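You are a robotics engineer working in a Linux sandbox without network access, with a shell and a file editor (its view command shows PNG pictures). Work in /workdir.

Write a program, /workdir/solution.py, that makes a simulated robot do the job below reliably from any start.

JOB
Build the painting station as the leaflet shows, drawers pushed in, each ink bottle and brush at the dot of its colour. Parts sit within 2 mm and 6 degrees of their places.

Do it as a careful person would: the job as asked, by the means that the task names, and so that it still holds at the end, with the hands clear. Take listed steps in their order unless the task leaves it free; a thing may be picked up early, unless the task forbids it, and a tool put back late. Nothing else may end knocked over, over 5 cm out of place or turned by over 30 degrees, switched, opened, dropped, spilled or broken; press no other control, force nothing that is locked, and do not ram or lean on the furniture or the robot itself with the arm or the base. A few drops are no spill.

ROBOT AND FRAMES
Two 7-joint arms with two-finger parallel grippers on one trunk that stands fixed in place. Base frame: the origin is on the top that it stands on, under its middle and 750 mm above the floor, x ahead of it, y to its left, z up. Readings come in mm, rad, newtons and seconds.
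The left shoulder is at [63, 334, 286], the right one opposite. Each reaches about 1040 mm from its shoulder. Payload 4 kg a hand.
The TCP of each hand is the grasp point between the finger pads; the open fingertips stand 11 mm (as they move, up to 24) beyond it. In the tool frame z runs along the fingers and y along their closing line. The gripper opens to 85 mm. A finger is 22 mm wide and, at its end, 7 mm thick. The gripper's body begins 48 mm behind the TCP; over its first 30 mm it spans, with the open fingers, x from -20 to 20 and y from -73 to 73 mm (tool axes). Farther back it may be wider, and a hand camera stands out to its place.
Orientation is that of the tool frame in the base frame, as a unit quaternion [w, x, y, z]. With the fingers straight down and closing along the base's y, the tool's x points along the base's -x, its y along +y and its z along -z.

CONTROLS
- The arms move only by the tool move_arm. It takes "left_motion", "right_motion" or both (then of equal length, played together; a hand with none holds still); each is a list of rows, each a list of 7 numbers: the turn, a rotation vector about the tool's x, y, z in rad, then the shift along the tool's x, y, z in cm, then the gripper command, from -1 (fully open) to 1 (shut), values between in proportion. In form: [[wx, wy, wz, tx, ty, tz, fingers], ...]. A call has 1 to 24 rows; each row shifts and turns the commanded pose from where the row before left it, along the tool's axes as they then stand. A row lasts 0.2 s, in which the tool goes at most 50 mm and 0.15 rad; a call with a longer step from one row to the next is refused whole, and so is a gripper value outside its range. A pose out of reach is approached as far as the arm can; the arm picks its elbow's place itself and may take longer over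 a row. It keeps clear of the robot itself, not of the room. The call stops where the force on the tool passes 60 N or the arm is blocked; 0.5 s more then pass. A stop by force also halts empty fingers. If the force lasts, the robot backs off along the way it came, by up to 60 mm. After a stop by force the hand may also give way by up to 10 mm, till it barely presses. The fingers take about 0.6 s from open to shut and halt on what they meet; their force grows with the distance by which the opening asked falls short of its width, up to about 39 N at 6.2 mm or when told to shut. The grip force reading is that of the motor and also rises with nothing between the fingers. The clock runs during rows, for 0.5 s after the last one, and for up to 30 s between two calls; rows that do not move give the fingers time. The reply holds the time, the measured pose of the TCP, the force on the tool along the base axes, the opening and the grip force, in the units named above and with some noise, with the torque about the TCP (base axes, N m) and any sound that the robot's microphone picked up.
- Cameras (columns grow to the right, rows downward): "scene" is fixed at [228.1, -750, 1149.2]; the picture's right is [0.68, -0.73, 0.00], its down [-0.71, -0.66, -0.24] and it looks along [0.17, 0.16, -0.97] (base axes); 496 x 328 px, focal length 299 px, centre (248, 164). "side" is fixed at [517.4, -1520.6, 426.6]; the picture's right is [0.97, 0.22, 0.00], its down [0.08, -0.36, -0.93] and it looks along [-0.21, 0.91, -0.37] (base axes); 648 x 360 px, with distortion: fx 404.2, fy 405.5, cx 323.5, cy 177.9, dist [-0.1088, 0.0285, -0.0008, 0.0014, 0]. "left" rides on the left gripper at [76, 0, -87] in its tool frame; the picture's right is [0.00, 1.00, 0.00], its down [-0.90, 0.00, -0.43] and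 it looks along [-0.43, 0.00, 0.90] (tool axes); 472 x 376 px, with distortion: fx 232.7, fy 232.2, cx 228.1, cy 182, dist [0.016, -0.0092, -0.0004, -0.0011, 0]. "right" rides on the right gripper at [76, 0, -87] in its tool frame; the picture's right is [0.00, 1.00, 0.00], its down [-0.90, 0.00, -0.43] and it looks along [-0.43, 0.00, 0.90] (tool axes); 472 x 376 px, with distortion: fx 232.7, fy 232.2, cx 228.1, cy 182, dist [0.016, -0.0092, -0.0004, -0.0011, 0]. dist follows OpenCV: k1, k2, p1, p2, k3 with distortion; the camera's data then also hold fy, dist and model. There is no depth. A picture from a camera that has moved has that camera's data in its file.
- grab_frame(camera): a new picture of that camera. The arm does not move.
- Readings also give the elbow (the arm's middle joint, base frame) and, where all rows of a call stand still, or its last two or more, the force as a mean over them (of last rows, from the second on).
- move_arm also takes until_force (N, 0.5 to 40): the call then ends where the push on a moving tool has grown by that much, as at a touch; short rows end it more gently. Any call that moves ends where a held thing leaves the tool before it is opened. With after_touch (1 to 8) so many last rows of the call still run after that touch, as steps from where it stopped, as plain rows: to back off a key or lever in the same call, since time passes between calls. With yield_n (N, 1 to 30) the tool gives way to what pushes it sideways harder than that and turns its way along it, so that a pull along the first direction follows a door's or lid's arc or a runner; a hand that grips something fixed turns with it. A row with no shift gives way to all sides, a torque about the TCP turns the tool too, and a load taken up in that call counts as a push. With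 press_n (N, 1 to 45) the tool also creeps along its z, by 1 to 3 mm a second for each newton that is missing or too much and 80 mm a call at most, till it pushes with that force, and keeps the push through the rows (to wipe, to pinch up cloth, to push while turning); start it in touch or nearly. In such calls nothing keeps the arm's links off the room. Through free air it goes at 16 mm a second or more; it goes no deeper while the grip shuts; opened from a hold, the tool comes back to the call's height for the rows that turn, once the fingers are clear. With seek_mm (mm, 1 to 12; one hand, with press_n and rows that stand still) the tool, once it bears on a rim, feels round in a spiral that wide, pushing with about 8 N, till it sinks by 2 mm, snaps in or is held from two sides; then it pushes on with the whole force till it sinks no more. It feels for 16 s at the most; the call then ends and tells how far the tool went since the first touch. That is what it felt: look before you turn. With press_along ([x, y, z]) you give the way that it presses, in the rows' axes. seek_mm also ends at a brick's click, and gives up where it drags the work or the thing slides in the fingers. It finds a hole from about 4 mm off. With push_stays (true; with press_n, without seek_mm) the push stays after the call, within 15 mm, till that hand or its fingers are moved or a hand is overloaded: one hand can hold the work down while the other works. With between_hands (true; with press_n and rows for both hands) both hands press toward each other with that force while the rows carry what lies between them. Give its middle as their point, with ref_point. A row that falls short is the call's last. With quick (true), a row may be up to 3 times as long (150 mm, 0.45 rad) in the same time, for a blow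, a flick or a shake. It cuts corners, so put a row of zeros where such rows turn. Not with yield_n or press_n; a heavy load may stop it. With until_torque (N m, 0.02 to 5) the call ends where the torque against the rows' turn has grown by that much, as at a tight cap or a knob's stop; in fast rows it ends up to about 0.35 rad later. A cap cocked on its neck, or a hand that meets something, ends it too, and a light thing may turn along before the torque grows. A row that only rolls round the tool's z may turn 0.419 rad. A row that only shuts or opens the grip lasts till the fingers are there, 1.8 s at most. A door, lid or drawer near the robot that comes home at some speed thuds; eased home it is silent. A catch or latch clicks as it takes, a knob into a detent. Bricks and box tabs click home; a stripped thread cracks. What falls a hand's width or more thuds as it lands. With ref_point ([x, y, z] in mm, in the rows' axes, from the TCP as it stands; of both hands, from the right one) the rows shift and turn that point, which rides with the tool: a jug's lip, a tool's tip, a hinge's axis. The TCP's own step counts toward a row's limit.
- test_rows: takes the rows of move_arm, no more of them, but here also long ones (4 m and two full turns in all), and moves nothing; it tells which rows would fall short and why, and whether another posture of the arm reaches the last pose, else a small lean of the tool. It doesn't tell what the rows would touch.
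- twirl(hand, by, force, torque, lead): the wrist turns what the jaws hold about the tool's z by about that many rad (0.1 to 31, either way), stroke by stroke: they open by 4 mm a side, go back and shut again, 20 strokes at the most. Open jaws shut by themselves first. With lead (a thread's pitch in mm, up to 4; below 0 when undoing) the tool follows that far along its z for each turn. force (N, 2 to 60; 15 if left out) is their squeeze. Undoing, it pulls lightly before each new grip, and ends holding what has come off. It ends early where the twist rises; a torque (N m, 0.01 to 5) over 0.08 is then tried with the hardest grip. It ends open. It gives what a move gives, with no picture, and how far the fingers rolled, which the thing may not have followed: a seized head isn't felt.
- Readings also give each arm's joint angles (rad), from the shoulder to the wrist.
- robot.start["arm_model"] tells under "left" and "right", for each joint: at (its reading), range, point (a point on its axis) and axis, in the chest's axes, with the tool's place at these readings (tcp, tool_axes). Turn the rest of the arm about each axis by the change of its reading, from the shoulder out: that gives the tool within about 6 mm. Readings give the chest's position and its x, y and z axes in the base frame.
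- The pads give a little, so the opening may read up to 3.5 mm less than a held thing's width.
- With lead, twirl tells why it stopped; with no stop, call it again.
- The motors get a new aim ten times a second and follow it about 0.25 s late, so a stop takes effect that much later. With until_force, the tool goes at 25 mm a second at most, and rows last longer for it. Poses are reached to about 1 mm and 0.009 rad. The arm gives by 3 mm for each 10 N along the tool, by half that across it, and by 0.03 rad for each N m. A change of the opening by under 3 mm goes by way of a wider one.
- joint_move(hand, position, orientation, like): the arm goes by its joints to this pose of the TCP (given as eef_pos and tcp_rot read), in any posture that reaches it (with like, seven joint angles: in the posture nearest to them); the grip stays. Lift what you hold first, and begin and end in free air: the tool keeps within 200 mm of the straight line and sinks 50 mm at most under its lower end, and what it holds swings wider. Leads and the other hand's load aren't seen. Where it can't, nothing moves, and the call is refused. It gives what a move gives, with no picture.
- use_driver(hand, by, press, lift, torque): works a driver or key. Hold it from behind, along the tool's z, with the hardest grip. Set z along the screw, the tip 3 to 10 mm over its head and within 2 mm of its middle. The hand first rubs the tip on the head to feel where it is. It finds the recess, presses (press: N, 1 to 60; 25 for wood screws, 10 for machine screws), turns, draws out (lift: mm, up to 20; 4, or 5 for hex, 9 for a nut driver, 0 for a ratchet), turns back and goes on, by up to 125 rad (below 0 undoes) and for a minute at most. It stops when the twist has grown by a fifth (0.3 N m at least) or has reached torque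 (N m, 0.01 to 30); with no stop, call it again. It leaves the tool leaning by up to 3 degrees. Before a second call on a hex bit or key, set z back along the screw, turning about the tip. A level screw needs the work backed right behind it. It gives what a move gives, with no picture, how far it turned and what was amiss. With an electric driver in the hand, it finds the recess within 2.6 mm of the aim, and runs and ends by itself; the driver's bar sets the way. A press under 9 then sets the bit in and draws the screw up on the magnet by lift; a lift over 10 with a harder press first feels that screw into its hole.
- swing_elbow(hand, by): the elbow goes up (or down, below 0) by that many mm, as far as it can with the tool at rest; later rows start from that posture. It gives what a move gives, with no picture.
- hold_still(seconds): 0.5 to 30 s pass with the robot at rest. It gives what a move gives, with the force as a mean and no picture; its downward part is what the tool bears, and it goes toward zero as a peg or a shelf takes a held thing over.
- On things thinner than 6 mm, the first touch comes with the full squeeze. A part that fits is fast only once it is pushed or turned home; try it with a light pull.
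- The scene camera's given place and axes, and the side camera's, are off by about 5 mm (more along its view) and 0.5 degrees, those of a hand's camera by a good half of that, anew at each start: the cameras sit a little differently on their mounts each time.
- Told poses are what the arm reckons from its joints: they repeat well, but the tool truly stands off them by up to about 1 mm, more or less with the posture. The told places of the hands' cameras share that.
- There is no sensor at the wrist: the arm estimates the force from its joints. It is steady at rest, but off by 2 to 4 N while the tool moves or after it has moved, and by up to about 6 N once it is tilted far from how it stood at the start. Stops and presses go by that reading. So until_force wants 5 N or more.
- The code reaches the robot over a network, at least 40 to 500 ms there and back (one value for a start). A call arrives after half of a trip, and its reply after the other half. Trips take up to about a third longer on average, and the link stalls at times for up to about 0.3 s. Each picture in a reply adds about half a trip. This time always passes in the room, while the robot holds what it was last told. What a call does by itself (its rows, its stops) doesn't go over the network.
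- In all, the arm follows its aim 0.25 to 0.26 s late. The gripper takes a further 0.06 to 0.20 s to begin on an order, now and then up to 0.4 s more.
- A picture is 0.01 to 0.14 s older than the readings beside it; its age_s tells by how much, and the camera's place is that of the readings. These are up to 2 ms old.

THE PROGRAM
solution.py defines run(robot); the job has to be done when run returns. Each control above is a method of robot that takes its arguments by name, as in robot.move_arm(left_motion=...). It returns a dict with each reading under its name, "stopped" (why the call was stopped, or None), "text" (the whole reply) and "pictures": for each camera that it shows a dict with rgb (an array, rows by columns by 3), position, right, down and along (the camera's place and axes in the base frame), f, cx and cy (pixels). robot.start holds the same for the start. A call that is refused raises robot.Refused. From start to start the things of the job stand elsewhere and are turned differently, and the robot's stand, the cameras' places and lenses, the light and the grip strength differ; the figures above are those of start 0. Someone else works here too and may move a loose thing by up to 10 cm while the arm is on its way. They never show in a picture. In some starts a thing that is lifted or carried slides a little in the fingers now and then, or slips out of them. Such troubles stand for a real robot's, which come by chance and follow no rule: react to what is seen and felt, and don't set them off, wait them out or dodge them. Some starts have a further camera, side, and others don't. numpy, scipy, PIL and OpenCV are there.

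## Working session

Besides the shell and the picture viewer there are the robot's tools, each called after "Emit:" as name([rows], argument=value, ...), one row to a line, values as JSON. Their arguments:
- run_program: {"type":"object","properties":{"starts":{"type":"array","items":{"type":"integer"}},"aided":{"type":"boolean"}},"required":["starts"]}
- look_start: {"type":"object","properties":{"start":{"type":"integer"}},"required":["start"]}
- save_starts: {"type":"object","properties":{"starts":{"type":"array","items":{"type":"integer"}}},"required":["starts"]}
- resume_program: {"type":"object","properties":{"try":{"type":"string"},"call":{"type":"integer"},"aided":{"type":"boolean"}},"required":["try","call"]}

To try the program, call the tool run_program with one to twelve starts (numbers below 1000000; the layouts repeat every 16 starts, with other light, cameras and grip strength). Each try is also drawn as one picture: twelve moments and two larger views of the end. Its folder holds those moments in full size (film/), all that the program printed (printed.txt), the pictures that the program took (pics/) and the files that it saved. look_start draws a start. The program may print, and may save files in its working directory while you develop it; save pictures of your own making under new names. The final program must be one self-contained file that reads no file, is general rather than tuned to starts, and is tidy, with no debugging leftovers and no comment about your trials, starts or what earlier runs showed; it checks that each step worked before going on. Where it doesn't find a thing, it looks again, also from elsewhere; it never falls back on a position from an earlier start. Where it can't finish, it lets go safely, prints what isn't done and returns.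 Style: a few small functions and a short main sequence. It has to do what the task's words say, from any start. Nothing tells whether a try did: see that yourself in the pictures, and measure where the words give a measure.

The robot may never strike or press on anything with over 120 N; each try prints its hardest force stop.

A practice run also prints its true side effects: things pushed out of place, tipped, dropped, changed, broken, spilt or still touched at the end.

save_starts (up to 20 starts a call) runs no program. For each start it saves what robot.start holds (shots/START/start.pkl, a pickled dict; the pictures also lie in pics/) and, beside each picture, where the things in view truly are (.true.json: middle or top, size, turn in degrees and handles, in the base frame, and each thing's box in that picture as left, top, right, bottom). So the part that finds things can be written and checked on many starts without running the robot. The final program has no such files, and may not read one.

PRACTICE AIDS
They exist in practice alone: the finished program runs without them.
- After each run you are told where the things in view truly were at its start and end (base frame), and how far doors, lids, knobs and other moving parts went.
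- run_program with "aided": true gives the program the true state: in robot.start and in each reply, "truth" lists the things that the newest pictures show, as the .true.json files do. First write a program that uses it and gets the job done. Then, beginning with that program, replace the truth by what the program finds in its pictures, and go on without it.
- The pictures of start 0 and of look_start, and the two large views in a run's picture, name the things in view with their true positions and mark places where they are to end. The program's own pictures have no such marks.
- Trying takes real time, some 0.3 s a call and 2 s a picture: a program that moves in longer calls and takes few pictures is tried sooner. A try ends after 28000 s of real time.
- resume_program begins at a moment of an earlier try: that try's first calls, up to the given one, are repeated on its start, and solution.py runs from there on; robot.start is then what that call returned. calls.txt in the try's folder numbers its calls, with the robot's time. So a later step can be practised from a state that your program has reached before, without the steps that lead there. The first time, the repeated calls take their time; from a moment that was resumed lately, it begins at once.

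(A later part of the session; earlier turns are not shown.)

```bash
cd /workdir; ls src dev | head -100; wc -l src/*.py; cat dev/mk.py
```

```text
dev:
brush_events.pkl
c005.npy
cand0.pkl
cand1.pkl
dims.py
e1.py
ed.py
ends.py
final_023.py
fits.pkl
found.pkl
h.py
holds.pkl
hook.py
lg.py
lib0.py
m1.py
m2.py
m3.py
m4.py
mk.py
mounts.pkl
mv.py
o0.txt
o1.txt
o2.txt
show.py
sol.py
src_017
src_019
src_021pre
src_022
src_023
src_024
st.py
t1.py
t10.py
t11.py
t12.py
t13.py
t14.py
t15.py
t16.py
t17.py
t18.py
t19.py
t2.py
t20.py
t21.py
t22.py
t23.py
t24.py
t25.py
t26.py
t27.py
t28.py
t29.py
t3.py
t30.py
t31.py
t32.py
t33.py
t34.py
t35.py
t36.py
t37.py
t38.py
t39.py
t4.py
t40.py
t41.py
t42.py
t43.py
t5.py
t50.py
t51.py
t52.py
t53.py
t54.py
t55.py
t56.py
t6.py
t7.py
t8.py
t9.py
unused.py
v0.py
world0.pkl
world1.pkl
world10.pkl
world11.pkl
world12.pkl
world13.pkl
world14.pkl
world2.pkl
world3.pkl
world4.pkl
world5.pkl
world6.pkl
  185 src/a_geometry.py
  143 src/b_parts.py
  158 src/c_vision.py
  271 src/d_find.py
  121 src/e_arm.py
  181 src/f_plan.py
  460 src/g_job.py
 1519 total
import glob,sys
src=''.join(open(f).read() for f in sorted(glob.glob('/workdir/src/?_*.py')))
if 'final' not in sys.argv: src+=open('/workdir/dev/hook.py').read()
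for a in sys.argv[1:]:
    if '=' in a: src+=a+'\n'
compile(src,'s','exec'); open('/workdir/solution.py','w').write(src); print(len(src.splitlines()),'lines')
```

```bash
cd /workdir; cat src/g_job.py
```

```text
# ---------------------------------------------------------------- the work

WORK_AREA = (100, 620), (-1170, -130)
SURVEY = [(x, y) for x, ys in ((270, (-960, -720, -500, -280)), (430, (-280, -500, -720, -960))) for y in ys]
DRAWER_SET_DOWN, DRAWER_LET_GO = 61, (34, 41, 48)
CLEAR, HIGH = 230, 310
# How far a gripped part may well be off: across the pads, between them and upward, then about these axes.
RESTING, SLIDING, SLIPPED = (.4, 1.5, .1, .3, .2, 2), (.2, .3, 2, .3, 2, .2), (3, .3, 10, .3, 15, .3)
# The slides in the fingers that are looked for, first the small ones: sideways, down and swinging.
SLIDES = ([0], range(-6, 19, 6), range(-24, 25, 8)), ((-8, 0, 8), range(-6, 43, 8), range(-96, 97, 12))


class Bench:
    """What is known of the things on the table, and how the hand looks for them."""

    def __init__(self, robot):
        self.arm, self.parts, self.base = Arm(robot), leaflet(), Thing('base', BASE)
        self.things = [self.base, Thing('rack', RACK), Thing('block', BLOCK),
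                       *sorted(self.parts, key=lambda part: part.shape in (DRAWER, POST))]
        self.mat = self.held = self.hold = self.held_width = None

    def place_of(self, thing):
        if thing is self.held:
            return self.arm.tool @ self.hold
        return self.base.at @ thing.goal if thing.fitted else thing.at

    def others(self, *but):
        """The shapes and poses of all things found so far, but for these."""
        return [(thing.shape, self.place_of(thing)) for thing in self.things
                if thing not in but and thing.at is not None]

    def loose(self):
        return [thing for thing in self.things[1:] if not thing.fitted and thing is not self.held]

    def stand(self):
        """The pose of the leaflet's stand: behind the mat, and behind whatever has fallen there."""
        corners = carry(self.mat[1], self.mat[0].corners)
        edge, middle = np.sort(corners[:, 0])[:4].mean(), corners[:, 1].mean()
        x, y, z = np.vstack([corners, *(carry(at, shape.corners) for shape, at in self.others())]).T
        foot = (x + STAND_SLOPE * z)[np.abs(y - middle) < 330].min() - 3
        return pose((np.clip(foot, edge - 85, edge - 20), middle, 0))

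    def obstacles(self, *but):
        """All that the hand has to keep clear of, but for these things."""
        fixed = [(COLUMN, pose((*self.arm.shoulder[:2], 0)))]
        return fixed + ([self.mat, (STAND, self.stand())] if self.mat else []) + self.others(self.held, *but)

    def hover(self, target):
        """Brings the hand over the target pose: empty, high above everything; with a part, low and slowly."""
        arm, pace = self.arm, .5 if self.held else 1
        path, load, spare = arm.arc(target, pace), hand_skin(round(arm.width if self.held else arm.opening)), 15
        floor = 80 if not self.held and norm(target[:2, 3] - arm.tool[:2, 3]) > 70 else 0
        if self.held:
            load = np.vstack([load, carry(self.hold, self.held.shape.skin)])
            overhang = carry(self.place_of(self.held), self.held.shape.middle) - arm.tool[:3, 3]
            spare += 15 + min(norm(overhang[:2]), 20)
        heights, rows = Heights(self.obstacles(), 10, floor), np.arange(len(path))
        needs = np.array([at[2, 3] + spare - heights.gap(at, load) for at in path])
        levels = (needs - (10 if self.held else 0) * (np.abs(rows - rows[:, None]) - 2).clip(0)).max(1)
        path = [raised(at, max(0, level - at[2, 3])) for at, level in zip(path, levels)]
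        arm.go(path[0], *path, pace=pace * 1.15)
        arm.unwind()

    def look_at(self, place, distance=235, yaw=0):
        """A view from above, the hand leaning as much as its reach demands."""
        x, y = np.subtract(place[:2], self.arm.shoulder[:2])
        leans = (pose((*place[:2], MAT), unit(np.array([y, -x, 0])) * lean) for lean in range(-20, 45, 5))
        self.hover(min((at @ spin(180 + yaw) @ DOWN @ pose(-UP * distance) for at in leans),
                       key=lambda tool: self.arm.strain(tool) + angle(tool[:3, 2], -UP) / 25))
        return self.arm.look()

    def orbit(self, place, distance):
        """Views of a place from all round, by rolls of the wrist."""
        x, y = np.subtract(place[:2], self.arm.shoulder[:2])
        rolls = (135, 45, -45, -135)[::1 if self.arm.angles[6] > 0 else -1]
        return [self.look_at(place, distance, np.degrees(np.arctan2(y, x)) + roll) for roll in rolls]

    def charts(self, near):
        """Charts from fresh views: first of the stretch around a place, then of the whole table."""
        x, y = np.clip(near[:2], (230, -1050), (480, -230))
        self.arm.opening = self.arm.opening if self.held else 85
        yield Chart(self.orbit((x, y), 165), (x - 170, x + 170), (y - 170, y + 170))
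        yield Chart([self.look_at(place) for place in SURVEY], *WORK_AREA)

    def update(self, chart, wanted=None):
        """Checks the loose things that the chart's views show, and looks for those that are not where they were."""
        hints = {}
        for thing in self.loose():
            if thing.at is not None and shares_seen(thing.shape, thing.at, chart.views, self.others(thing))[0] > .5:
                hints[thing] = thing.at
                at, value = locate(thing.shape, thing.at, chart.views, self.others(thing), self.mat)
                thing.at = at if value > SURE else None
        for thing in self.loose():
            if thing.at is None:
                search = Search(chart, thing.shape, self.others(thing), self.mat, Heights(self.obstacles(thing), 4))
                search.consider([hints[thing]] if thing in hints else [])
                search.on_table()
                if thing is wanted and search.value < CERTAIN:
                    search.anywhere()
                thing.at = search.at

    def survey(self):
        """Finds the base, measures the camera's mount over it, and finds everything else."""
        arm = self.arm
        arm.go(raised(arm.tool, max(0, 350 - arm.tool[2, 3])))
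        for _ in range(3):
            views = [self.look_at(place) for place in SURVEY]
            arm.camera.mat = mat_colour(views)
            chart = Chart(views, *WORK_AREA)
            self.mat = chart.find_mat()
            self.base.at = chart.find_base(self.mat)
            if self.calibrate():
                chart = Chart(views, *WORK_AREA)
                self.mat = chart.find_mat()
                return self.update(chart)
        raise Trouble('the base was not found')

    def calibrate(self):
        """Measures the camera's mount and the base together; tells whether all views then agree."""
        views = self.orbit(self.base.at[:3, 3], 131)
        flat = tip_over(self.base.at[:3, 2], UP) @ self.base.at
        flat[:3, 3] = *self.base.at[:2, 3], MAT
        self.base.at = calibrate(self.arm.camera, views, flat)
        return min(agreement(BASE, self.base.at, [view]) for view in views) > .7

    def search(self, thing, near):
        """Looks for a thing, first round a place and then all over the table."""
        for chart in self.charts(near):
            self.update(chart, thing)
            if thing.at is not None and score(thing.shape, thing.at, chart.views, self.others(thing)) > .62:
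                break
        if thing.at is None:
            raise Trouble(f'the {thing.name} was not found')

    def search_base(self):
        """Finds the base again, with what has been built on it."""
        before = self.base.at
        for chart in self.charts(before[:3, 3]):
            for self.base.at in (before, chart.find_base(self.mat)):
                self.base.at, value = locate(BASE, self.base.at, chart.views, self.others(self.base), self.mat, 6, 5)
                if value > .6:
                    return
        self.base.at = before

    def fit_hold(self, view, spread, reach=6, side=0, down=0, swing=0):
        """How the part lies in the fingers; it slides between the pads or pivots there."""
        if abs(self.arm.width - self.held_width) > 3.5:
            raise Trouble('it is not in the fingers')
        tool = view.tool
        across = spin(np.degrees(np.arctan2(-tool[0, 1], tool[1, 1])))
        pivot = pose(carry(tool, UP * (fingertip(self.held_width) - 8))) @ across
        return inv(tool) @ fit(self.held.shape, tool @ self.hold, [view], spread, self.others(self.held), reach, pivot,
                               (side, 0, -down, 0, swing, 0))

    def track_hold(self, view):
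        """Measures the hold of a part that hangs free, however far it has slid; gives the view's support for it."""
        shape, others = self.held.shape, self.others(self.held)
        length = Edges(view, shape, view.tool @ self.hold, others, 2).lengths.sum() + 5

        def merit(hold):
            edges, change = Edges(view, shape, view.tool @ hold, others, 2), hold @ inv(self.hold)
            change = pose(-UP * 12) @ change @ pose(UP * 12)
            return (edges.lengths @ (edges.hits(view.tool @ hold) - .5) / length
                    - min(.1, rows_between(np.eye(4), change) / 2) - norm(turn_of(change)) / 500)

        best = self.fit_hold(view, SLIDING)
        for grid in SLIDES:
            holds = [self.fit_hold(view, SLIPPED, 8, *guess) for guess in itertools.product(*grid)]
            best = max([best, *holds], key=merit)
            support = agreement(shape, view.tool @ best, [view], others)
            if support > .6:
                break
        self.hold = best
        return support

    def measure_base(self, views):
        """Measures the base anew, if these views show enough of it."""
        others = self.others(self.base)
        if sum(len(Edges(view, BASE, self.base.at, others, 2).points) for view in views) > 50:
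            fits = [fit(BASE, self.base.at, views, (off, off, .3, .15, .15, off / 2), others, 2.5 * off)
                    for off in (2, 5, 8)]
            values = [agreement(BASE, at, views, others) + bonus for at, bonus in zip(fits, (0, -.15, -.15))]
            if max(values) < .45:
                self.search_base()
                raise Trouble('the base was not where it had been')
            self.base.at = fits[np.argmax(values)]

    def measure_goal(self, part, *views):
        """The part's goal, measured against the base or, for a bottle, the deck."""
        self.measure_base(views)
        if 'bottle' not in part.name:
            return self.base.at @ part.goal
        deck = next(thing for thing in self.parts if thing.shape is DECK)
        at = fit(DECK, self.place_of(deck), views, (1, 1, .3, .15, .15, .7), self.others(deck), 4)
        return at @ inv(deck.goal) @ part.goal

    def sits(self, part, views):
        """Whether the views show the part at its goal; several views also tell if it leans there."""
        shape, goal, others = part.shape, self.measure_goal(part, *views), self.others(part)
        lean, reach, limit = (3, 8, 3.3) if part.slender else (.7, 3, 2.7)
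        part.at = fit(shape, goal, views, (1, 1, .3, lean, lean, 1), others, reach)
        rival = relocate(shape, goal, views, others, self.mat)[0] if len(views) > 1 else part.at
        off = carry(inv(goal) @ part.at, shape.middle) - shape.middle
        enough = max(.5, agreement(shape, rival, views, others) - .15)
        return norm(off) < limit and agreement(shape, part.at, views, others) > enough


class Builder(Bench):
    """Takes parts and fits them."""

    def goals(self, part):
        """Where the part may be let go; for a drawer also where it slides in from."""
        goal = self.base.at @ part.goal
        if part.shape is not DRAWER:
            return [[goal]]
        planner = Planner(self.arm, part, self.obstacles(part))
        ends = [DRAWER_LET_GO[0], *(end for end in DRAWER_LET_GO[1:] if planner.push(goal, end + 1))]
        return [[goal @ pose((0, -out, 0)) for out in (end, DRAWER_SET_DOWN)] for end in ends]

    def grasp(self):
        """The grasp that the hand has now."""
        return Move(0, self.arm.tool, self.hold, self.held_width)

    def plan(self, part, detour=False):
        """The part's next move; failing that a mere grasp without a target, or not even that."""
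        planner, fallback = Planner(self.arm, part, self.obstacles(part), self.goals(part)), Move()
        if self.held:
            return planner.move([self.grasp()], detour)
        for share, grips in itertools.product((1, .5, .25), (part.grips, part.spare_grips)):
            grasps = planner.grasps(part.at, grips, OPEN_TO_TAKE * share)
            move = planner.move(grasps)
            if move.target is not None:
                return move
            fallback = cheapest([fallback, *(grasp._replace(cost=grasp.cost + 2 / share) for grasp in grasps)])
        return fallback

    def next_to_take(self, part):
        """The part itself or else a loose one that stands where it has to go, or that hems it in."""
        places, margins = self.goals(part)[0], [6]
        if part.at is not None and (move := self.plan(part)).target is None:
            places, margins = [part.at] if move.tool is None else places, [6, 16, 30, 50]
        for margin, other in itertools.product(margins, self.loose()):
            if other.grips and other is not part and other.at is not None:
                heights = Heights([(other.shape, other.at)], margin)
                if min(heights.gap(at, part.shape.points) for at in places) < -2:
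                    return other
        return part

    def sight(self, part):
        """Looks at a part from where it is to be taken, and in doubt from all round; gives the move for it."""
        if part.at is None:
            self.search(part, self.arm.tool[:3, 3])
        for just_found in (False, True):
            move = self.plan(part)
            if move.tool is not None:
                self.arm.opening = min(move.opening + 15, 85)
                self.hover(move.tool @ pose(-UP * 70))
                views, others = [self.arm.look()], self.others(part)
                at, value = locate(part.shape, part.at, views, others, self.mat, 4, 6)
                if value > (.5 if just_found else SURE) and angle(at[:3, 2], part.at[:3, 2]) < 6:
                    part.at = at
                    return cheapest([self.plan(part), move._replace(cost=1000)])
                if just_found and agreement(part.shape, part.at, views, others) > .55:
                    return move
            self.search(part, carry(part.at, part.shape.middle))
        return Move()

    def take(self, part):
        """Grips a part and lifts it clear."""
        arm, move = self.arm, self.sight(part)
        if move.tool is None:
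            raise Trouble('no grip reaches it')
        arm.opening = move.opening
        self.hover(drawn_up(move.tool, 40))
        if not arm.follow([drawn_up(move.tool, 40), move.tool], .14, until_force=10):
            raise Trouble('the fingers met something beside it')
        arm.set_fingers(0)
        view = arm.look()
        self.held, self.hold, self.held_width = part, inv(arm.tool) @ move.tool @ move.hold, move.width
        self.hold = self.fit_hold(view, RESTING)

    def tool_for(self, at):
        return at @ inv(self.hold)

    def let_go(self):
        self.held.at, self.held = self.place_of(self.held), None
        self.arm.set_fingers(self.arm.width + OPEN_TO_LEAVE)
        self.arm.go(raised(self.arm.tool, 50), pace=.5)

    def check_hold(self, enough=0):
        """Makes sure that the part still lies in the fingers as planned; gives the view."""
        before, view = self.hold, self.arm.look()
        if self.track_hold(view) < enough or rows_between(before, self.hold) > .6:
            raise Trouble('it has shifted in the fingers')
        return view

    def lower_to(self, at):
        """Lowers the held part gently through free air; gives the view from there."""
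        if not self.arm.follow([self.tool_for(at)], .14, until_force=10):
            raise Trouble('it met something on the way down')
        return self.check_hold()

    def set_down(self, at):
        """Sets the held part down at this pose, by touch."""
        self.hover(self.tool_for(raised(at, 20)))
        self.check_hold()
        self.lower_to(raised(at, 20))
        self.arm.follow([self.tool_for(raised(at, z)) for z in (8, -3)], .1, until_force=6)
        self.let_go()

    def put_away(self):
        """Sets the held part down on a free stretch of the mat."""
        planner = Planner(self.arm, self.held, self.obstacles())
        self.set_down(planner.anywhere(self.grasp(), pose(turn=turn_of(self.place_of(self.held)))))

    def line_up(self, part, offset, heights):
        """Lowers the held part in stages toward its goal, so offset, measuring both at each; gives that target."""
        target = self.base.at @ part.goal @ offset
        self.hover(self.tool_for(raised(target, heights[0] + 15)))
        target = self.measure_goal(part, self.check_hold(.5)) @ offset
        for height in heights:
            target = self.measure_goal(part, self.lower_to(raised(target, height))) @ offset
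        return target

    def is_home(self, target):
        off = inv(target) @ self.place_of(self.held)
        return off[2, 3] < 2.5 and angle(off[:3, 2], UP) < 6

    def insert(self, part, turn):
        """Puts the held part into its holes and presses it home."""
        arm, target = self.arm, self.line_up(part, turn, [part.sink + 35, part.sink + 7])
        entry = self.tool_for(raised(target, part.sink + 2))
        arm.follow([entry, entry, self.tool_for(raised(target, -3))], .14, until_force=8)
        if not self.is_home(target) and not part.slender:
            arm.feel_in()
        self.hold = self.fit_hold(arm.look(), SLIDING)
        if not self.is_home(target):
            raise Trouble('it did not go in')
        self.let_go()

    def slide_in(self, drawer, out):
        """Sets the drawer down before its bay and slides it in as far as the fingers allow."""
        arm = self.arm
        start = self.line_up(drawer, pose((0, -DRAWER_SET_DOWN, 0)), [55, 8])
        end = start @ pose((0, DRAWER_SET_DOWN - out, 0))
        if not arm.follow([self.tool_for(raised(at, .5)) for at in (start, start, end)], .14, until_force=10):
            arm.go(self.tool_for(raised(start, 1)), pace=.2)
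            raise Trouble('it did not go in')
        self.let_go()

    def in_bay(self, drawer):
        if drawer is self.held or drawer.at is None:
            return False
        off = inv(self.base.at @ drawer.goal) @ drawer.at
        return norm(off[[0, 2], 3]) < 4 and -52 < off[1, 3] < 4 and norm(turn_of(off)) < 10

    def push_home(self, drawer):
        """Pushes the drawer's knob with the side of the shut fingers."""
        arm, goal = self.arm, self.base.at @ drawer.goal
        push = Planner(arm, drawer, self.obstacles(drawer)).push(goal, max(-(inv(goal) @ drawer.at)[1, 3], 15))
        if push is None:
            raise Trouble('its knob is out of reach')
        start, end = push
        arm.opening = 0
        self.hover(raised(start, 40))
        arm.follow([start, start, end], .14, until_force=10)
        back = pose(-8 * goal[:3, 1]) @ arm.tool
        arm.opening = 20
        arm.go(back, raised(back, 50), pace=.5)

    def confirm(self, part, views):
        """Notes whether the part sits at its goal; in doubt it is looked at from all round, and then looked for."""
        self.arm.opening = 85
        part.fitted = self.sits(part, views) or self.sits(part, self.orbit(part.at[:3, 3], 180))
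        if not part.fitted:
            self.search(part, part.at[:3, 3])

    def advance(self, part, detour):
        """Makes the part's next move: onto the station, or to the mat for another grip."""
        if part.shape is DRAWER and self.in_bay(part):
            self.push_home(part)
            return self.confirm(part, [self.arm.look()])
        if not self.held:
            self.take(self.next_to_take(part))
        target = self.plan(part, detour).target if self.held is part else None
        if target is None:
            return self.put_away()
        offset = inv(self.base.at @ part.goal) @ target
        if abs(offset[0, 3]) + abs(offset[2, 3]) > .01:
            self.set_down(target)
        elif part.shape is DRAWER:
            self.slide_in(part, -offset[1, 3])
        else:
            self.insert(part, offset)
            self.confirm(part, [self.arm.look()])

    def recover(self):
        """Gets the hand into free air after a step has failed."""
        arm = self.arm
        arm.follow([arm.tool] * 3)
        if self.held and abs(arm.width - self.held_width) > 3.5:
            self.held.at = self.held = None
        if not self.held:
            arm.opening = min(max(arm.opening, arm.width + OPEN_TO_LEAVE), 85)
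        arm.follow([arm.tool, arm.tool, raised(arm.tool, np.clip(CLEAR - arm.tool[2, 3], 0, 30))], .3)

    def fit_part(self, part):
        """Moves the part on until it is seen at its goal, starting over where a step fails."""
        failures = 0
        for _ in range(16):
            if part.fitted or failures > 7:
                break
            try:
                self.advance(part, detour=failures >= 3)
                failures = 0
            except Trouble as trouble:
                print(f'{part.name}: {trouble}')
                failures += 1
                self.recover()
        if not part.fitted:
            raise Trouble(f'the {part.name} could not be fitted')

    def inspect(self):
        """Checks the finished station; the uprights and posts are vouched for by what they carry."""
        views = self.orbit(self.base.at[:3, 3], 220)
        for part in self.parts:
            if part.shape not in (UPRIGHT, POST):
                self.confirm(part, views)

    def build(self):
        """Fits the parts in the leaflet's order, and again any that the check at the end finds amiss."""
        for _ in range(3):
            for part in self.parts:
                self.fit_part(part)
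            self.inspect()
            if all(part.fitted for part in self.parts):
                return
        raise Trouble('the station did not pass its check')

    def withdraw(self):
        """Leaves the hand empty and well above the table."""
        for _ in range(3):
            with contextlib.suppress(Trouble):
                self.recover()
                if self.held:
                    self.put_away()
                return self.arm.go(raised(self.arm.tool, max(0, HIGH - self.arm.tool[2, 3])))


def run(robot):
    make_room(robot)
    builder = Builder(robot)
    try:
        builder.survey()
        builder.build()
    except Trouble as trouble:
        missing = ', '.join(part.name for part in builder.parts if not part.fitted)
        print(f'Stopped: {trouble}. Not done: {missing or "the check at the end"}.')
    finally:
        builder.withdraw()
```

```bash
cd /workdir; cat src/e_arm.py src/f_plan.py
```

```text
# ---------------------------------------------------------------- the arm

UPPER_ARM, FOREARM, HAND = 420.8, 314.3, 309
DOWN = pose(turn=(0, 180, 0))
EASY_RANGE = np.array([(-130, 70), (-12, 120), (-90, 90), (20, 143), (-110, 110), (10, 112), (-160, 160)])


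def rows_between(a, b):
    """How many rows a brisk move from one pose to the other takes."""
    step = inv(a) @ b
    return max(norm(step[:3, 3]) / 36, norm(carry(step, -UP * HAND) + UP * HAND) / 36, norm(turn_of(step)) / 8)


def straight(a, b, pace=1):
    """The poses, one for each row, along the line from a to b."""
    step, count = inv(a) @ b, int(rows_between(a, b) / pace) + 1
    return [a @ pose(step[:3, 3] * k / count, turn_of(step) * k / count) for k in range(1, count + 1)]


def tool_in(reply, hand):
    w, *xyz = reply[hand + '_tcp_rot']
    return pose(reply[hand + '_eef_pos'], Rotation.from_quat([*xyz, w]).as_rotvec(degrees=True))


class Arm:
    """The right arm with its gripper and camera."""

    def __init__(self, robot):
        self.robot, self.opening = robot, 85
        self.note(robot.start)
        swivel, pivot = robot.start['arm_model']['right']['point'][:2]
        self.shoulder = np.add(robot.start['chest position'], (*swivel[:2], pivot[2]))
        self.camera = Camera(self.tool, robot.start['pictures']['right'])

    def note(self, reply):
        self.tool, self.width = tool_in(reply, 'right'), reply['right_width']
        self.angles, self.stopped = np.degrees(reply['right_joint angles']), reply['stopped']

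    def joints(self, tool):
        """The joint angles that reach a pose with the elbow straight up."""
        x, y, z = wrist = carry(tool, -UP * HAND) - self.shoulder
        elbow = np.arccos(np.clip((wrist @ wrist - UPPER_ARM ** 2 - FOREARM ** 2) / (2 * UPPER_ARM * FOREARM), -1, 1))
        lift = np.arctan2(np.hypot(x, y), z) - np.arctan2(FOREARM * np.sin(elbow), UPPER_ARM + FOREARM * np.cos(elbow))
        swing, lift, elbow = np.degrees([np.arctan2(y, x), lift, elbow])
        hand = tilt(-lift - elbow) @ spin(-swing) @ tool
        roll, twist = np.degrees([np.arctan2(hand[1, 2], hand[0, 2]), np.arctan2(-hand[2, 1], hand[2, 0])])
        return np.array([swing, lift, 0, elbow, -roll, angle(hand[:3, 2], UP), -twist])

    def tool_at(self, joints):
        swing, lift, _, elbow, roll, bend, twist = joints
        wrist = pose(self.shoulder) @ spin(swing) @ tilt(lift) @ pose(UP * UPPER_ARM) @ tilt(elbow) @ pose(UP * FOREARM)
        return wrist @ spin(-roll) @ tilt(bend) @ spin(180 - twist) @ pose(UP * HAND)

    def strain(self, tool):
        """How awkward a pose is: nothing if it is easy to reach, infinite if it is out of reach."""
        slack = np.abs(EASY_RANGE.T - self.joints(tool).clip(*EASY_RANGE.T)).min(0)
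        return np.sum(np.maximum(1 - slack / (20, 15, 20, 10, 20, 15, 20), 0) ** 2) if slack.all() else np.inf

    def arc(self, target, pace):
        """Poses on the way to the target that turn all joints evenly, within their ranges."""
        start, end = self.joints(self.tool), self.joints(target)
        start[6] += 360 * round((self.angles[6] - start[6]) / 360)
        poses = [self.tool_at(joints) for joints in np.linspace(start, end, 9)]
        count = int(8.3 * max(map(rows_between, poses, poses[1:])) / pace) + 2
        poses = [self.tool_at(joints) for joints in np.linspace(start, end, count)]
        return [raised(at, z - at[2, 3]) for at, z in zip(poses, np.linspace(self.tool[2, 3], target[2, 3], count))]

    def move(self, rows, **options):
        try:
            self.note(self.robot.move_arm(right_motion=[[*row, 1 - self.opening / 42.5] for row in rows], **options))
        except self.robot.Refused as refusal:
            raise Trouble(f'a move was refused ({refusal})') from refusal

    def follow(self, poses, pace=1, **options):
        """Moves from pose to pose in straight lines; tells whether it got through without a stop."""
        path = [self.tool]
        for target in poses:
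            path += straight(path[-1], target, pace)
        steps = [inv(a) @ b for a, b in zip(path, path[1:])]
        rows = [[*np.radians(turn_of(step)).tolist(), *(step[:3, 3] / 10).tolist()] for step in steps]
        for k in range(0, len(rows), 24):
            self.move(rows[k:k + 24], **options)
            if self.stopped:
                return False
        if rows_between(self.tool, path[-1]) > .12:
            self.note(self.robot.hold_still(seconds=.6))
        return True

    def go(self, *poses, pace=1):
        if not self.follow(poses, pace):
            raise Trouble(f'the arm was stopped ({self.stopped})')

    def feel_in(self):
        """Feels round on a rim until the held part sinks into its hole."""
        self.move([[0] * 6] * 2, press_n=9, seek_mm=3, press_along=(-self.tool[2, :3]).tolist())

    def set_fingers(self, opening):
        self.opening = float(min(opening, 85))
        self.go(self.tool, self.tool, self.tool)

    def unwind(self):
        """Brings the elbow back up if it has wandered to the side."""
        if abs(self.angles[2]) > 40:
            self.go(raised(self.tool, 30))
            *xyz, w = Rotation.from_matrix(self.tool[:3, :3]).as_quat().tolist()
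            with contextlib.suppress(self.robot.Refused):
                self.note(self.robot.joint_move(hand='right', position=self.tool[:3, 3].tolist(), orientation=[w, *xyz],
                                                like=np.radians(self.joints(self.tool)).tolist()))

    def look(self):
        view = View(self.camera, self.robot.grab_frame(camera='right')['pictures']['right'], self.width)
        self.tool = view.tool
        return view


def make_room(robot):
    """Moves the left hand to its own side of the table."""
    shift = tool_in(robot.start, 'left')[:3, :3].T @ (0, 3.6, 0)
    robot.move_arm(left_motion=[[0, 0, 0, *shift.tolist(), -1]] * 7)


# ---------------------------------------------------------------- choosing grips and ways

@functools.cache
def hand_skin(opening):
    return np.vstack([*fingers(opening), skin(fingers(opening), 4), skin(HAND_BODY, 8)])


@functools.cache
def knob_touches():
    """Poses of the tool, in a drawer's own axes, in which the side of the shut fingers touches its knob."""
    pads, tools = skin(fingers(0)[0:3:2], 1.5), []
    for turn, side, lean in itertools.product((90, -90, 0, 180), range(-30, 31, 10), range(-20, 21, 10)):
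        hand = spin(turn) @ DOWN @ pose(turn=(side, lean, 0)) @ pose(UP * (7 - fingertip(0)))
        points = carry(hand, pads)
        tools.append(pose((0, -43 - points[np.hypot(points[:, 0], points[:, 2]) < 6, 1].max(), 15)) @ hand)
    return tools


class Heights:
    """How high things stand, seen from above and widened by a margin."""
    CELL, CORNER, SIZE = 2, np.array([-200, -1300]), np.array([500, 700])

    def __init__(self, things, margin, floor=0):
        self.map = np.zeros(self.SIZE, np.float32)
        for solid in sorted((carry(at, s) for shape, at in things for s in shape.solids), key=lambda s: s[:, 2].max()):
            cv2.fillConvexPoly(self.map, cv2.convexHull(self.cells(solid)[:, ::-1].copy()), solid[:, 2].max())
        self.map = cv2.dilate(self.map, cv2.getStructuringElement(cv2.MORPH_ELLIPSE, (margin + 1,) * 2)).clip(floor)

    def cells(self, points):
        return np.round((points[:, :2] - self.CORNER) / self.CELL).clip(0, self.SIZE - 1).astype(np.int32)

    def gaps(self, points):
        return points[:, 2] - self.map[tuple(self.cells(points).T)]

    def gap(self, at, points):
        """How far these points, carried to the pose, could sink before they touch."""
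        return self.gaps(carry(at, points)).min()

    def bears(self, shape, at, play):
        """Whether the shape could rest at this pose, on what lies within that play beneath it."""
        points = carry(at, shape.skin)
        feet = points[self.gaps(points) < play, :2].astype(np.float32)
        if len(feet) == 0 or points[:, 2].min() < -play:
            return False
        return cv2.pointPolygonTest(cv2.convexHull(feet), carry(at, shape.middle)[:2].tolist(), True) > -play


# Cost, the tool's pose at the grasp, the part's pose in the tool, its width, the opening for it, and its target.
Move = collections.namedtuple('Move', 'cost tool hold width opening target', defaults=(np.inf, *[None] * 5))


def cheapest(moves):
    return min([Move(), *moves], key=lambda move: move.cost)


def best_hop(hops, ways):
    """Of these moves to rests, the cheapest with the way on from there."""
    return cheapest(hop._replace(cost=hop.cost + 3 + way.cost) for hop, way in zip(hops, ways))


def hangs_down(tool):
    """Whether the fingers point downward and close about level."""
    return tool[2, 2] < -.42 and abs(tool[2, 1]) < .65


def drawn_up(tool, by):
    """The tool raised by so much in the plane of its pads."""
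    return pose(by * (UP - tool[2, 1] * tool[:3, 1]) / (1 - tool[2, 1] ** 2)) @ tool


class Planner:
    """Weighs the ways to take a part and to set it down among the other things."""

    def __init__(self, arm, part, others, goals=()):
        self.arm, self.part, self.goals, self.known = arm, part, goals, {}
        self.tight, self.wide = Heights(others, 2), Heights(others, 8)

    def cost(self, tool, *openings):
        """How awkward it is to come down to this pose with the fingers so far open."""
        strain = self.arm.strain(tool) + self.arm.strain(raised(tool, 100)) / 2 if hangs_down(tool) else np.inf
        if strain == np.inf or min(self.tight.gap(tool, hand_skin(opening)) for opening in openings) < .5:
            return np.inf
        crowded = self.wide.gap(tool, hand_skin(max(openings))) < 0
        return strain + crowded + (angle(tool[:3, 2], -UP) / 25) ** 2

    def grasp(self, at, play, width, depth, aim, lean):
        """The grasp of the part at this pose, as deep as the ground allows."""
        tool = at @ aim @ tilt(lean) @ pose(UP * (depth - fingertip(width)))
        if not hangs_down(tool):
            return Move()
        pads = np.vstack(fingers(width)[0:3:2])
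        tool = drawn_up(tool, max(0, min(1.8, width / 7) - self.tight.gap(tool, pads)))
        above = drawn_up(tool, 5000)[:3, 3]
        bite = (((at @ aim)[:3, 3] - carry(tool, pads)) @ unit(above - tool[:3, 3])).max()
        cost = self.cost(tool, width, width + play) if bite > .3 else np.inf
        hand = carry(drawn_up(tool, -4), hand_skin(width + play / 2))
        if cost == np.inf or self.part.shape.hides(at, above, hand).any():
            return Move()
        detour = abs(self.arm.joints(tool)[6] - self.arm.angles[6]) / 300
        off_centre = norm(aim[:2, 3]) / 25 + abs(tool[2, 1]) * 4
        return Move(cost + detour + off_centre + 3 / bite, tool, inv(tool) @ at, width, min(width + play, 85))

    def grasps(self, at, grips, play=OPEN_TO_TAKE):
        """The best grasp for each way of holding the part at this pose; the fingers pass it with that play."""
        if self.part.shape.round:
            at = at @ spin(np.degrees(np.arctan2(at[2, 1], at[2, 0])))
        found = [cheapest(self.grasp(at @ turn, play, *grip, lean) for turn in self.part.turns)
                 for grip in grips for lean in (-8, 8, *range(-180, 180, 15))]
        return [move for move in found if move.cost < np.inf]

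    def best(self, grasps, target, *via):
        """The cheapest move from one of the grasps to the target."""
        moves = []
        for move, turn in itertools.product(grasps, self.part.turns):
            tools = [at @ turn @ inv(move.hold) for at in (target, *via)]
            cost = max(self.cost(tool, move.width, move.width + OPEN_TO_LEAVE) for tool in tools)
            if cost < np.inf:
                cost += self.blindness(target @ turn, move.hold)
                moves.append(move._replace(cost=move.cost + cost, target=target @ turn))
        return cheapest(moves)

    def blindness(self, at, hold):
        """How badly the camera sees a part so held just above this pose: end on, or with its foot hidden."""
        eye = carry(inv(hold), self.arm.camera.mount[:3, 3])
        hidden = self.tight.gap(raised(at, self.part.sink + 7), line((0, 0, 0), eye, 3)) < 0
        return max(0, 25 - angle(unit(eye), UP)) / 8 + 1.5 * hidden

    def rests(self, turns):
        """Poses in which the part, so turned, can rest on a free stretch of the mat, in easy reach."""
        shape = self.part.shape
        room = cv2.distanceTransform((np.abs(self.tight.map - MAT) < 1).astype(np.uint8), cv2.DIST_L2, 5) * Heights.CELL
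        x, y = np.indices(room.shape) * Heights.CELL + Heights.CORNER[:, None, None]
        unease = np.abs(np.hypot(x - self.arm.shoulder[0], y - self.arm.shoulder[1]) - 450)
        best = np.argmax(np.minimum(room, shape.radius + 40) - unease / 10)
        return [pose((x.flat[best], y.flat[best], 0)) @ spin(yaw) @ rest_on(shape, turned, MAT) for turned in turns
                for yaw in range(0, 360, 360 if shape.round and abs(turned[2, 2]) > .9 else 45)]

    def to_goal(self, grasps):
        """The cheapest move to one of the goals, earlier ones preferred."""
        moves = [self.best(grasps, *goal) for goal in self.goals]
        return cheapest(move._replace(cost=move.cost + .7 * k) for k, move in enumerate(moves))

    @remembered
    def stops(self, sides):
        """Rests on the first so many of the part's sides, and for each the cheapest way on to a goal."""
        rests = self.rests(self.part.rests[:sides])
        choices = [self.grasps(rest, self.part.grips) for rest in rests]
        ways = [self.to_goal(choice) for choice in choices]
        hops = [[self.best(choice, rest) for rest in rests] for choice in choices]
        for _ in range(2):
            ways = [cheapest([way, best_hop(row, ways)]) for way, row in zip(ways, hops)]
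        return rests, ways

    def move(self, grasps, detour=False):
        """The part's next move: to one of its goals, or else to a handier rest, where it is gripped anew."""
        move = self.to_goal(grasps)
        move = move._replace(cost=move.cost + 30 * detour)
        for sides, worth in ((2 if self.part.shape.round else 1, 7), (len(self.part.rests), 60)):
            if grasps and move.cost > worth:
                rests, ways = self.stops(sides)
                move = cheapest([move, best_hop([self.best(grasps, rest) for rest in rests], ways)])
        return move

    def anywhere(self, grasp, turned):
        """A rest on the mat for a part so held: on one of its sides or else turned as it is."""
        for rests, drop in itertools.product((self.rests(self.part.rests), self.rests([turned])), (0, 5, 15)):
            target = cheapest(self.best([grasp], raised(rest, drop)) for rest in rests).target
            if target is not None:
                return raised(target, -drop)
        raise Trouble('there is no way to set it down')

    def push(self, goal, out):
        """The tool's first and last pose for pushing home a drawer that stands so far out, or None."""
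        pushes = [(np.inf, None)]
        for hand in knob_touches():
            tools = [goal @ pose((0, y, 0)) @ hand for y in (-out - 6, .7)]
            detour = abs(self.arm.joints(tools[0])[6] - self.arm.angles[6]) / 300
            pushes.append((sum(self.cost(tool, 0) for tool in tools) + detour + 2 * abs(hand[1, 1]), tools))
        return min(pushes, key=first)[1]
```

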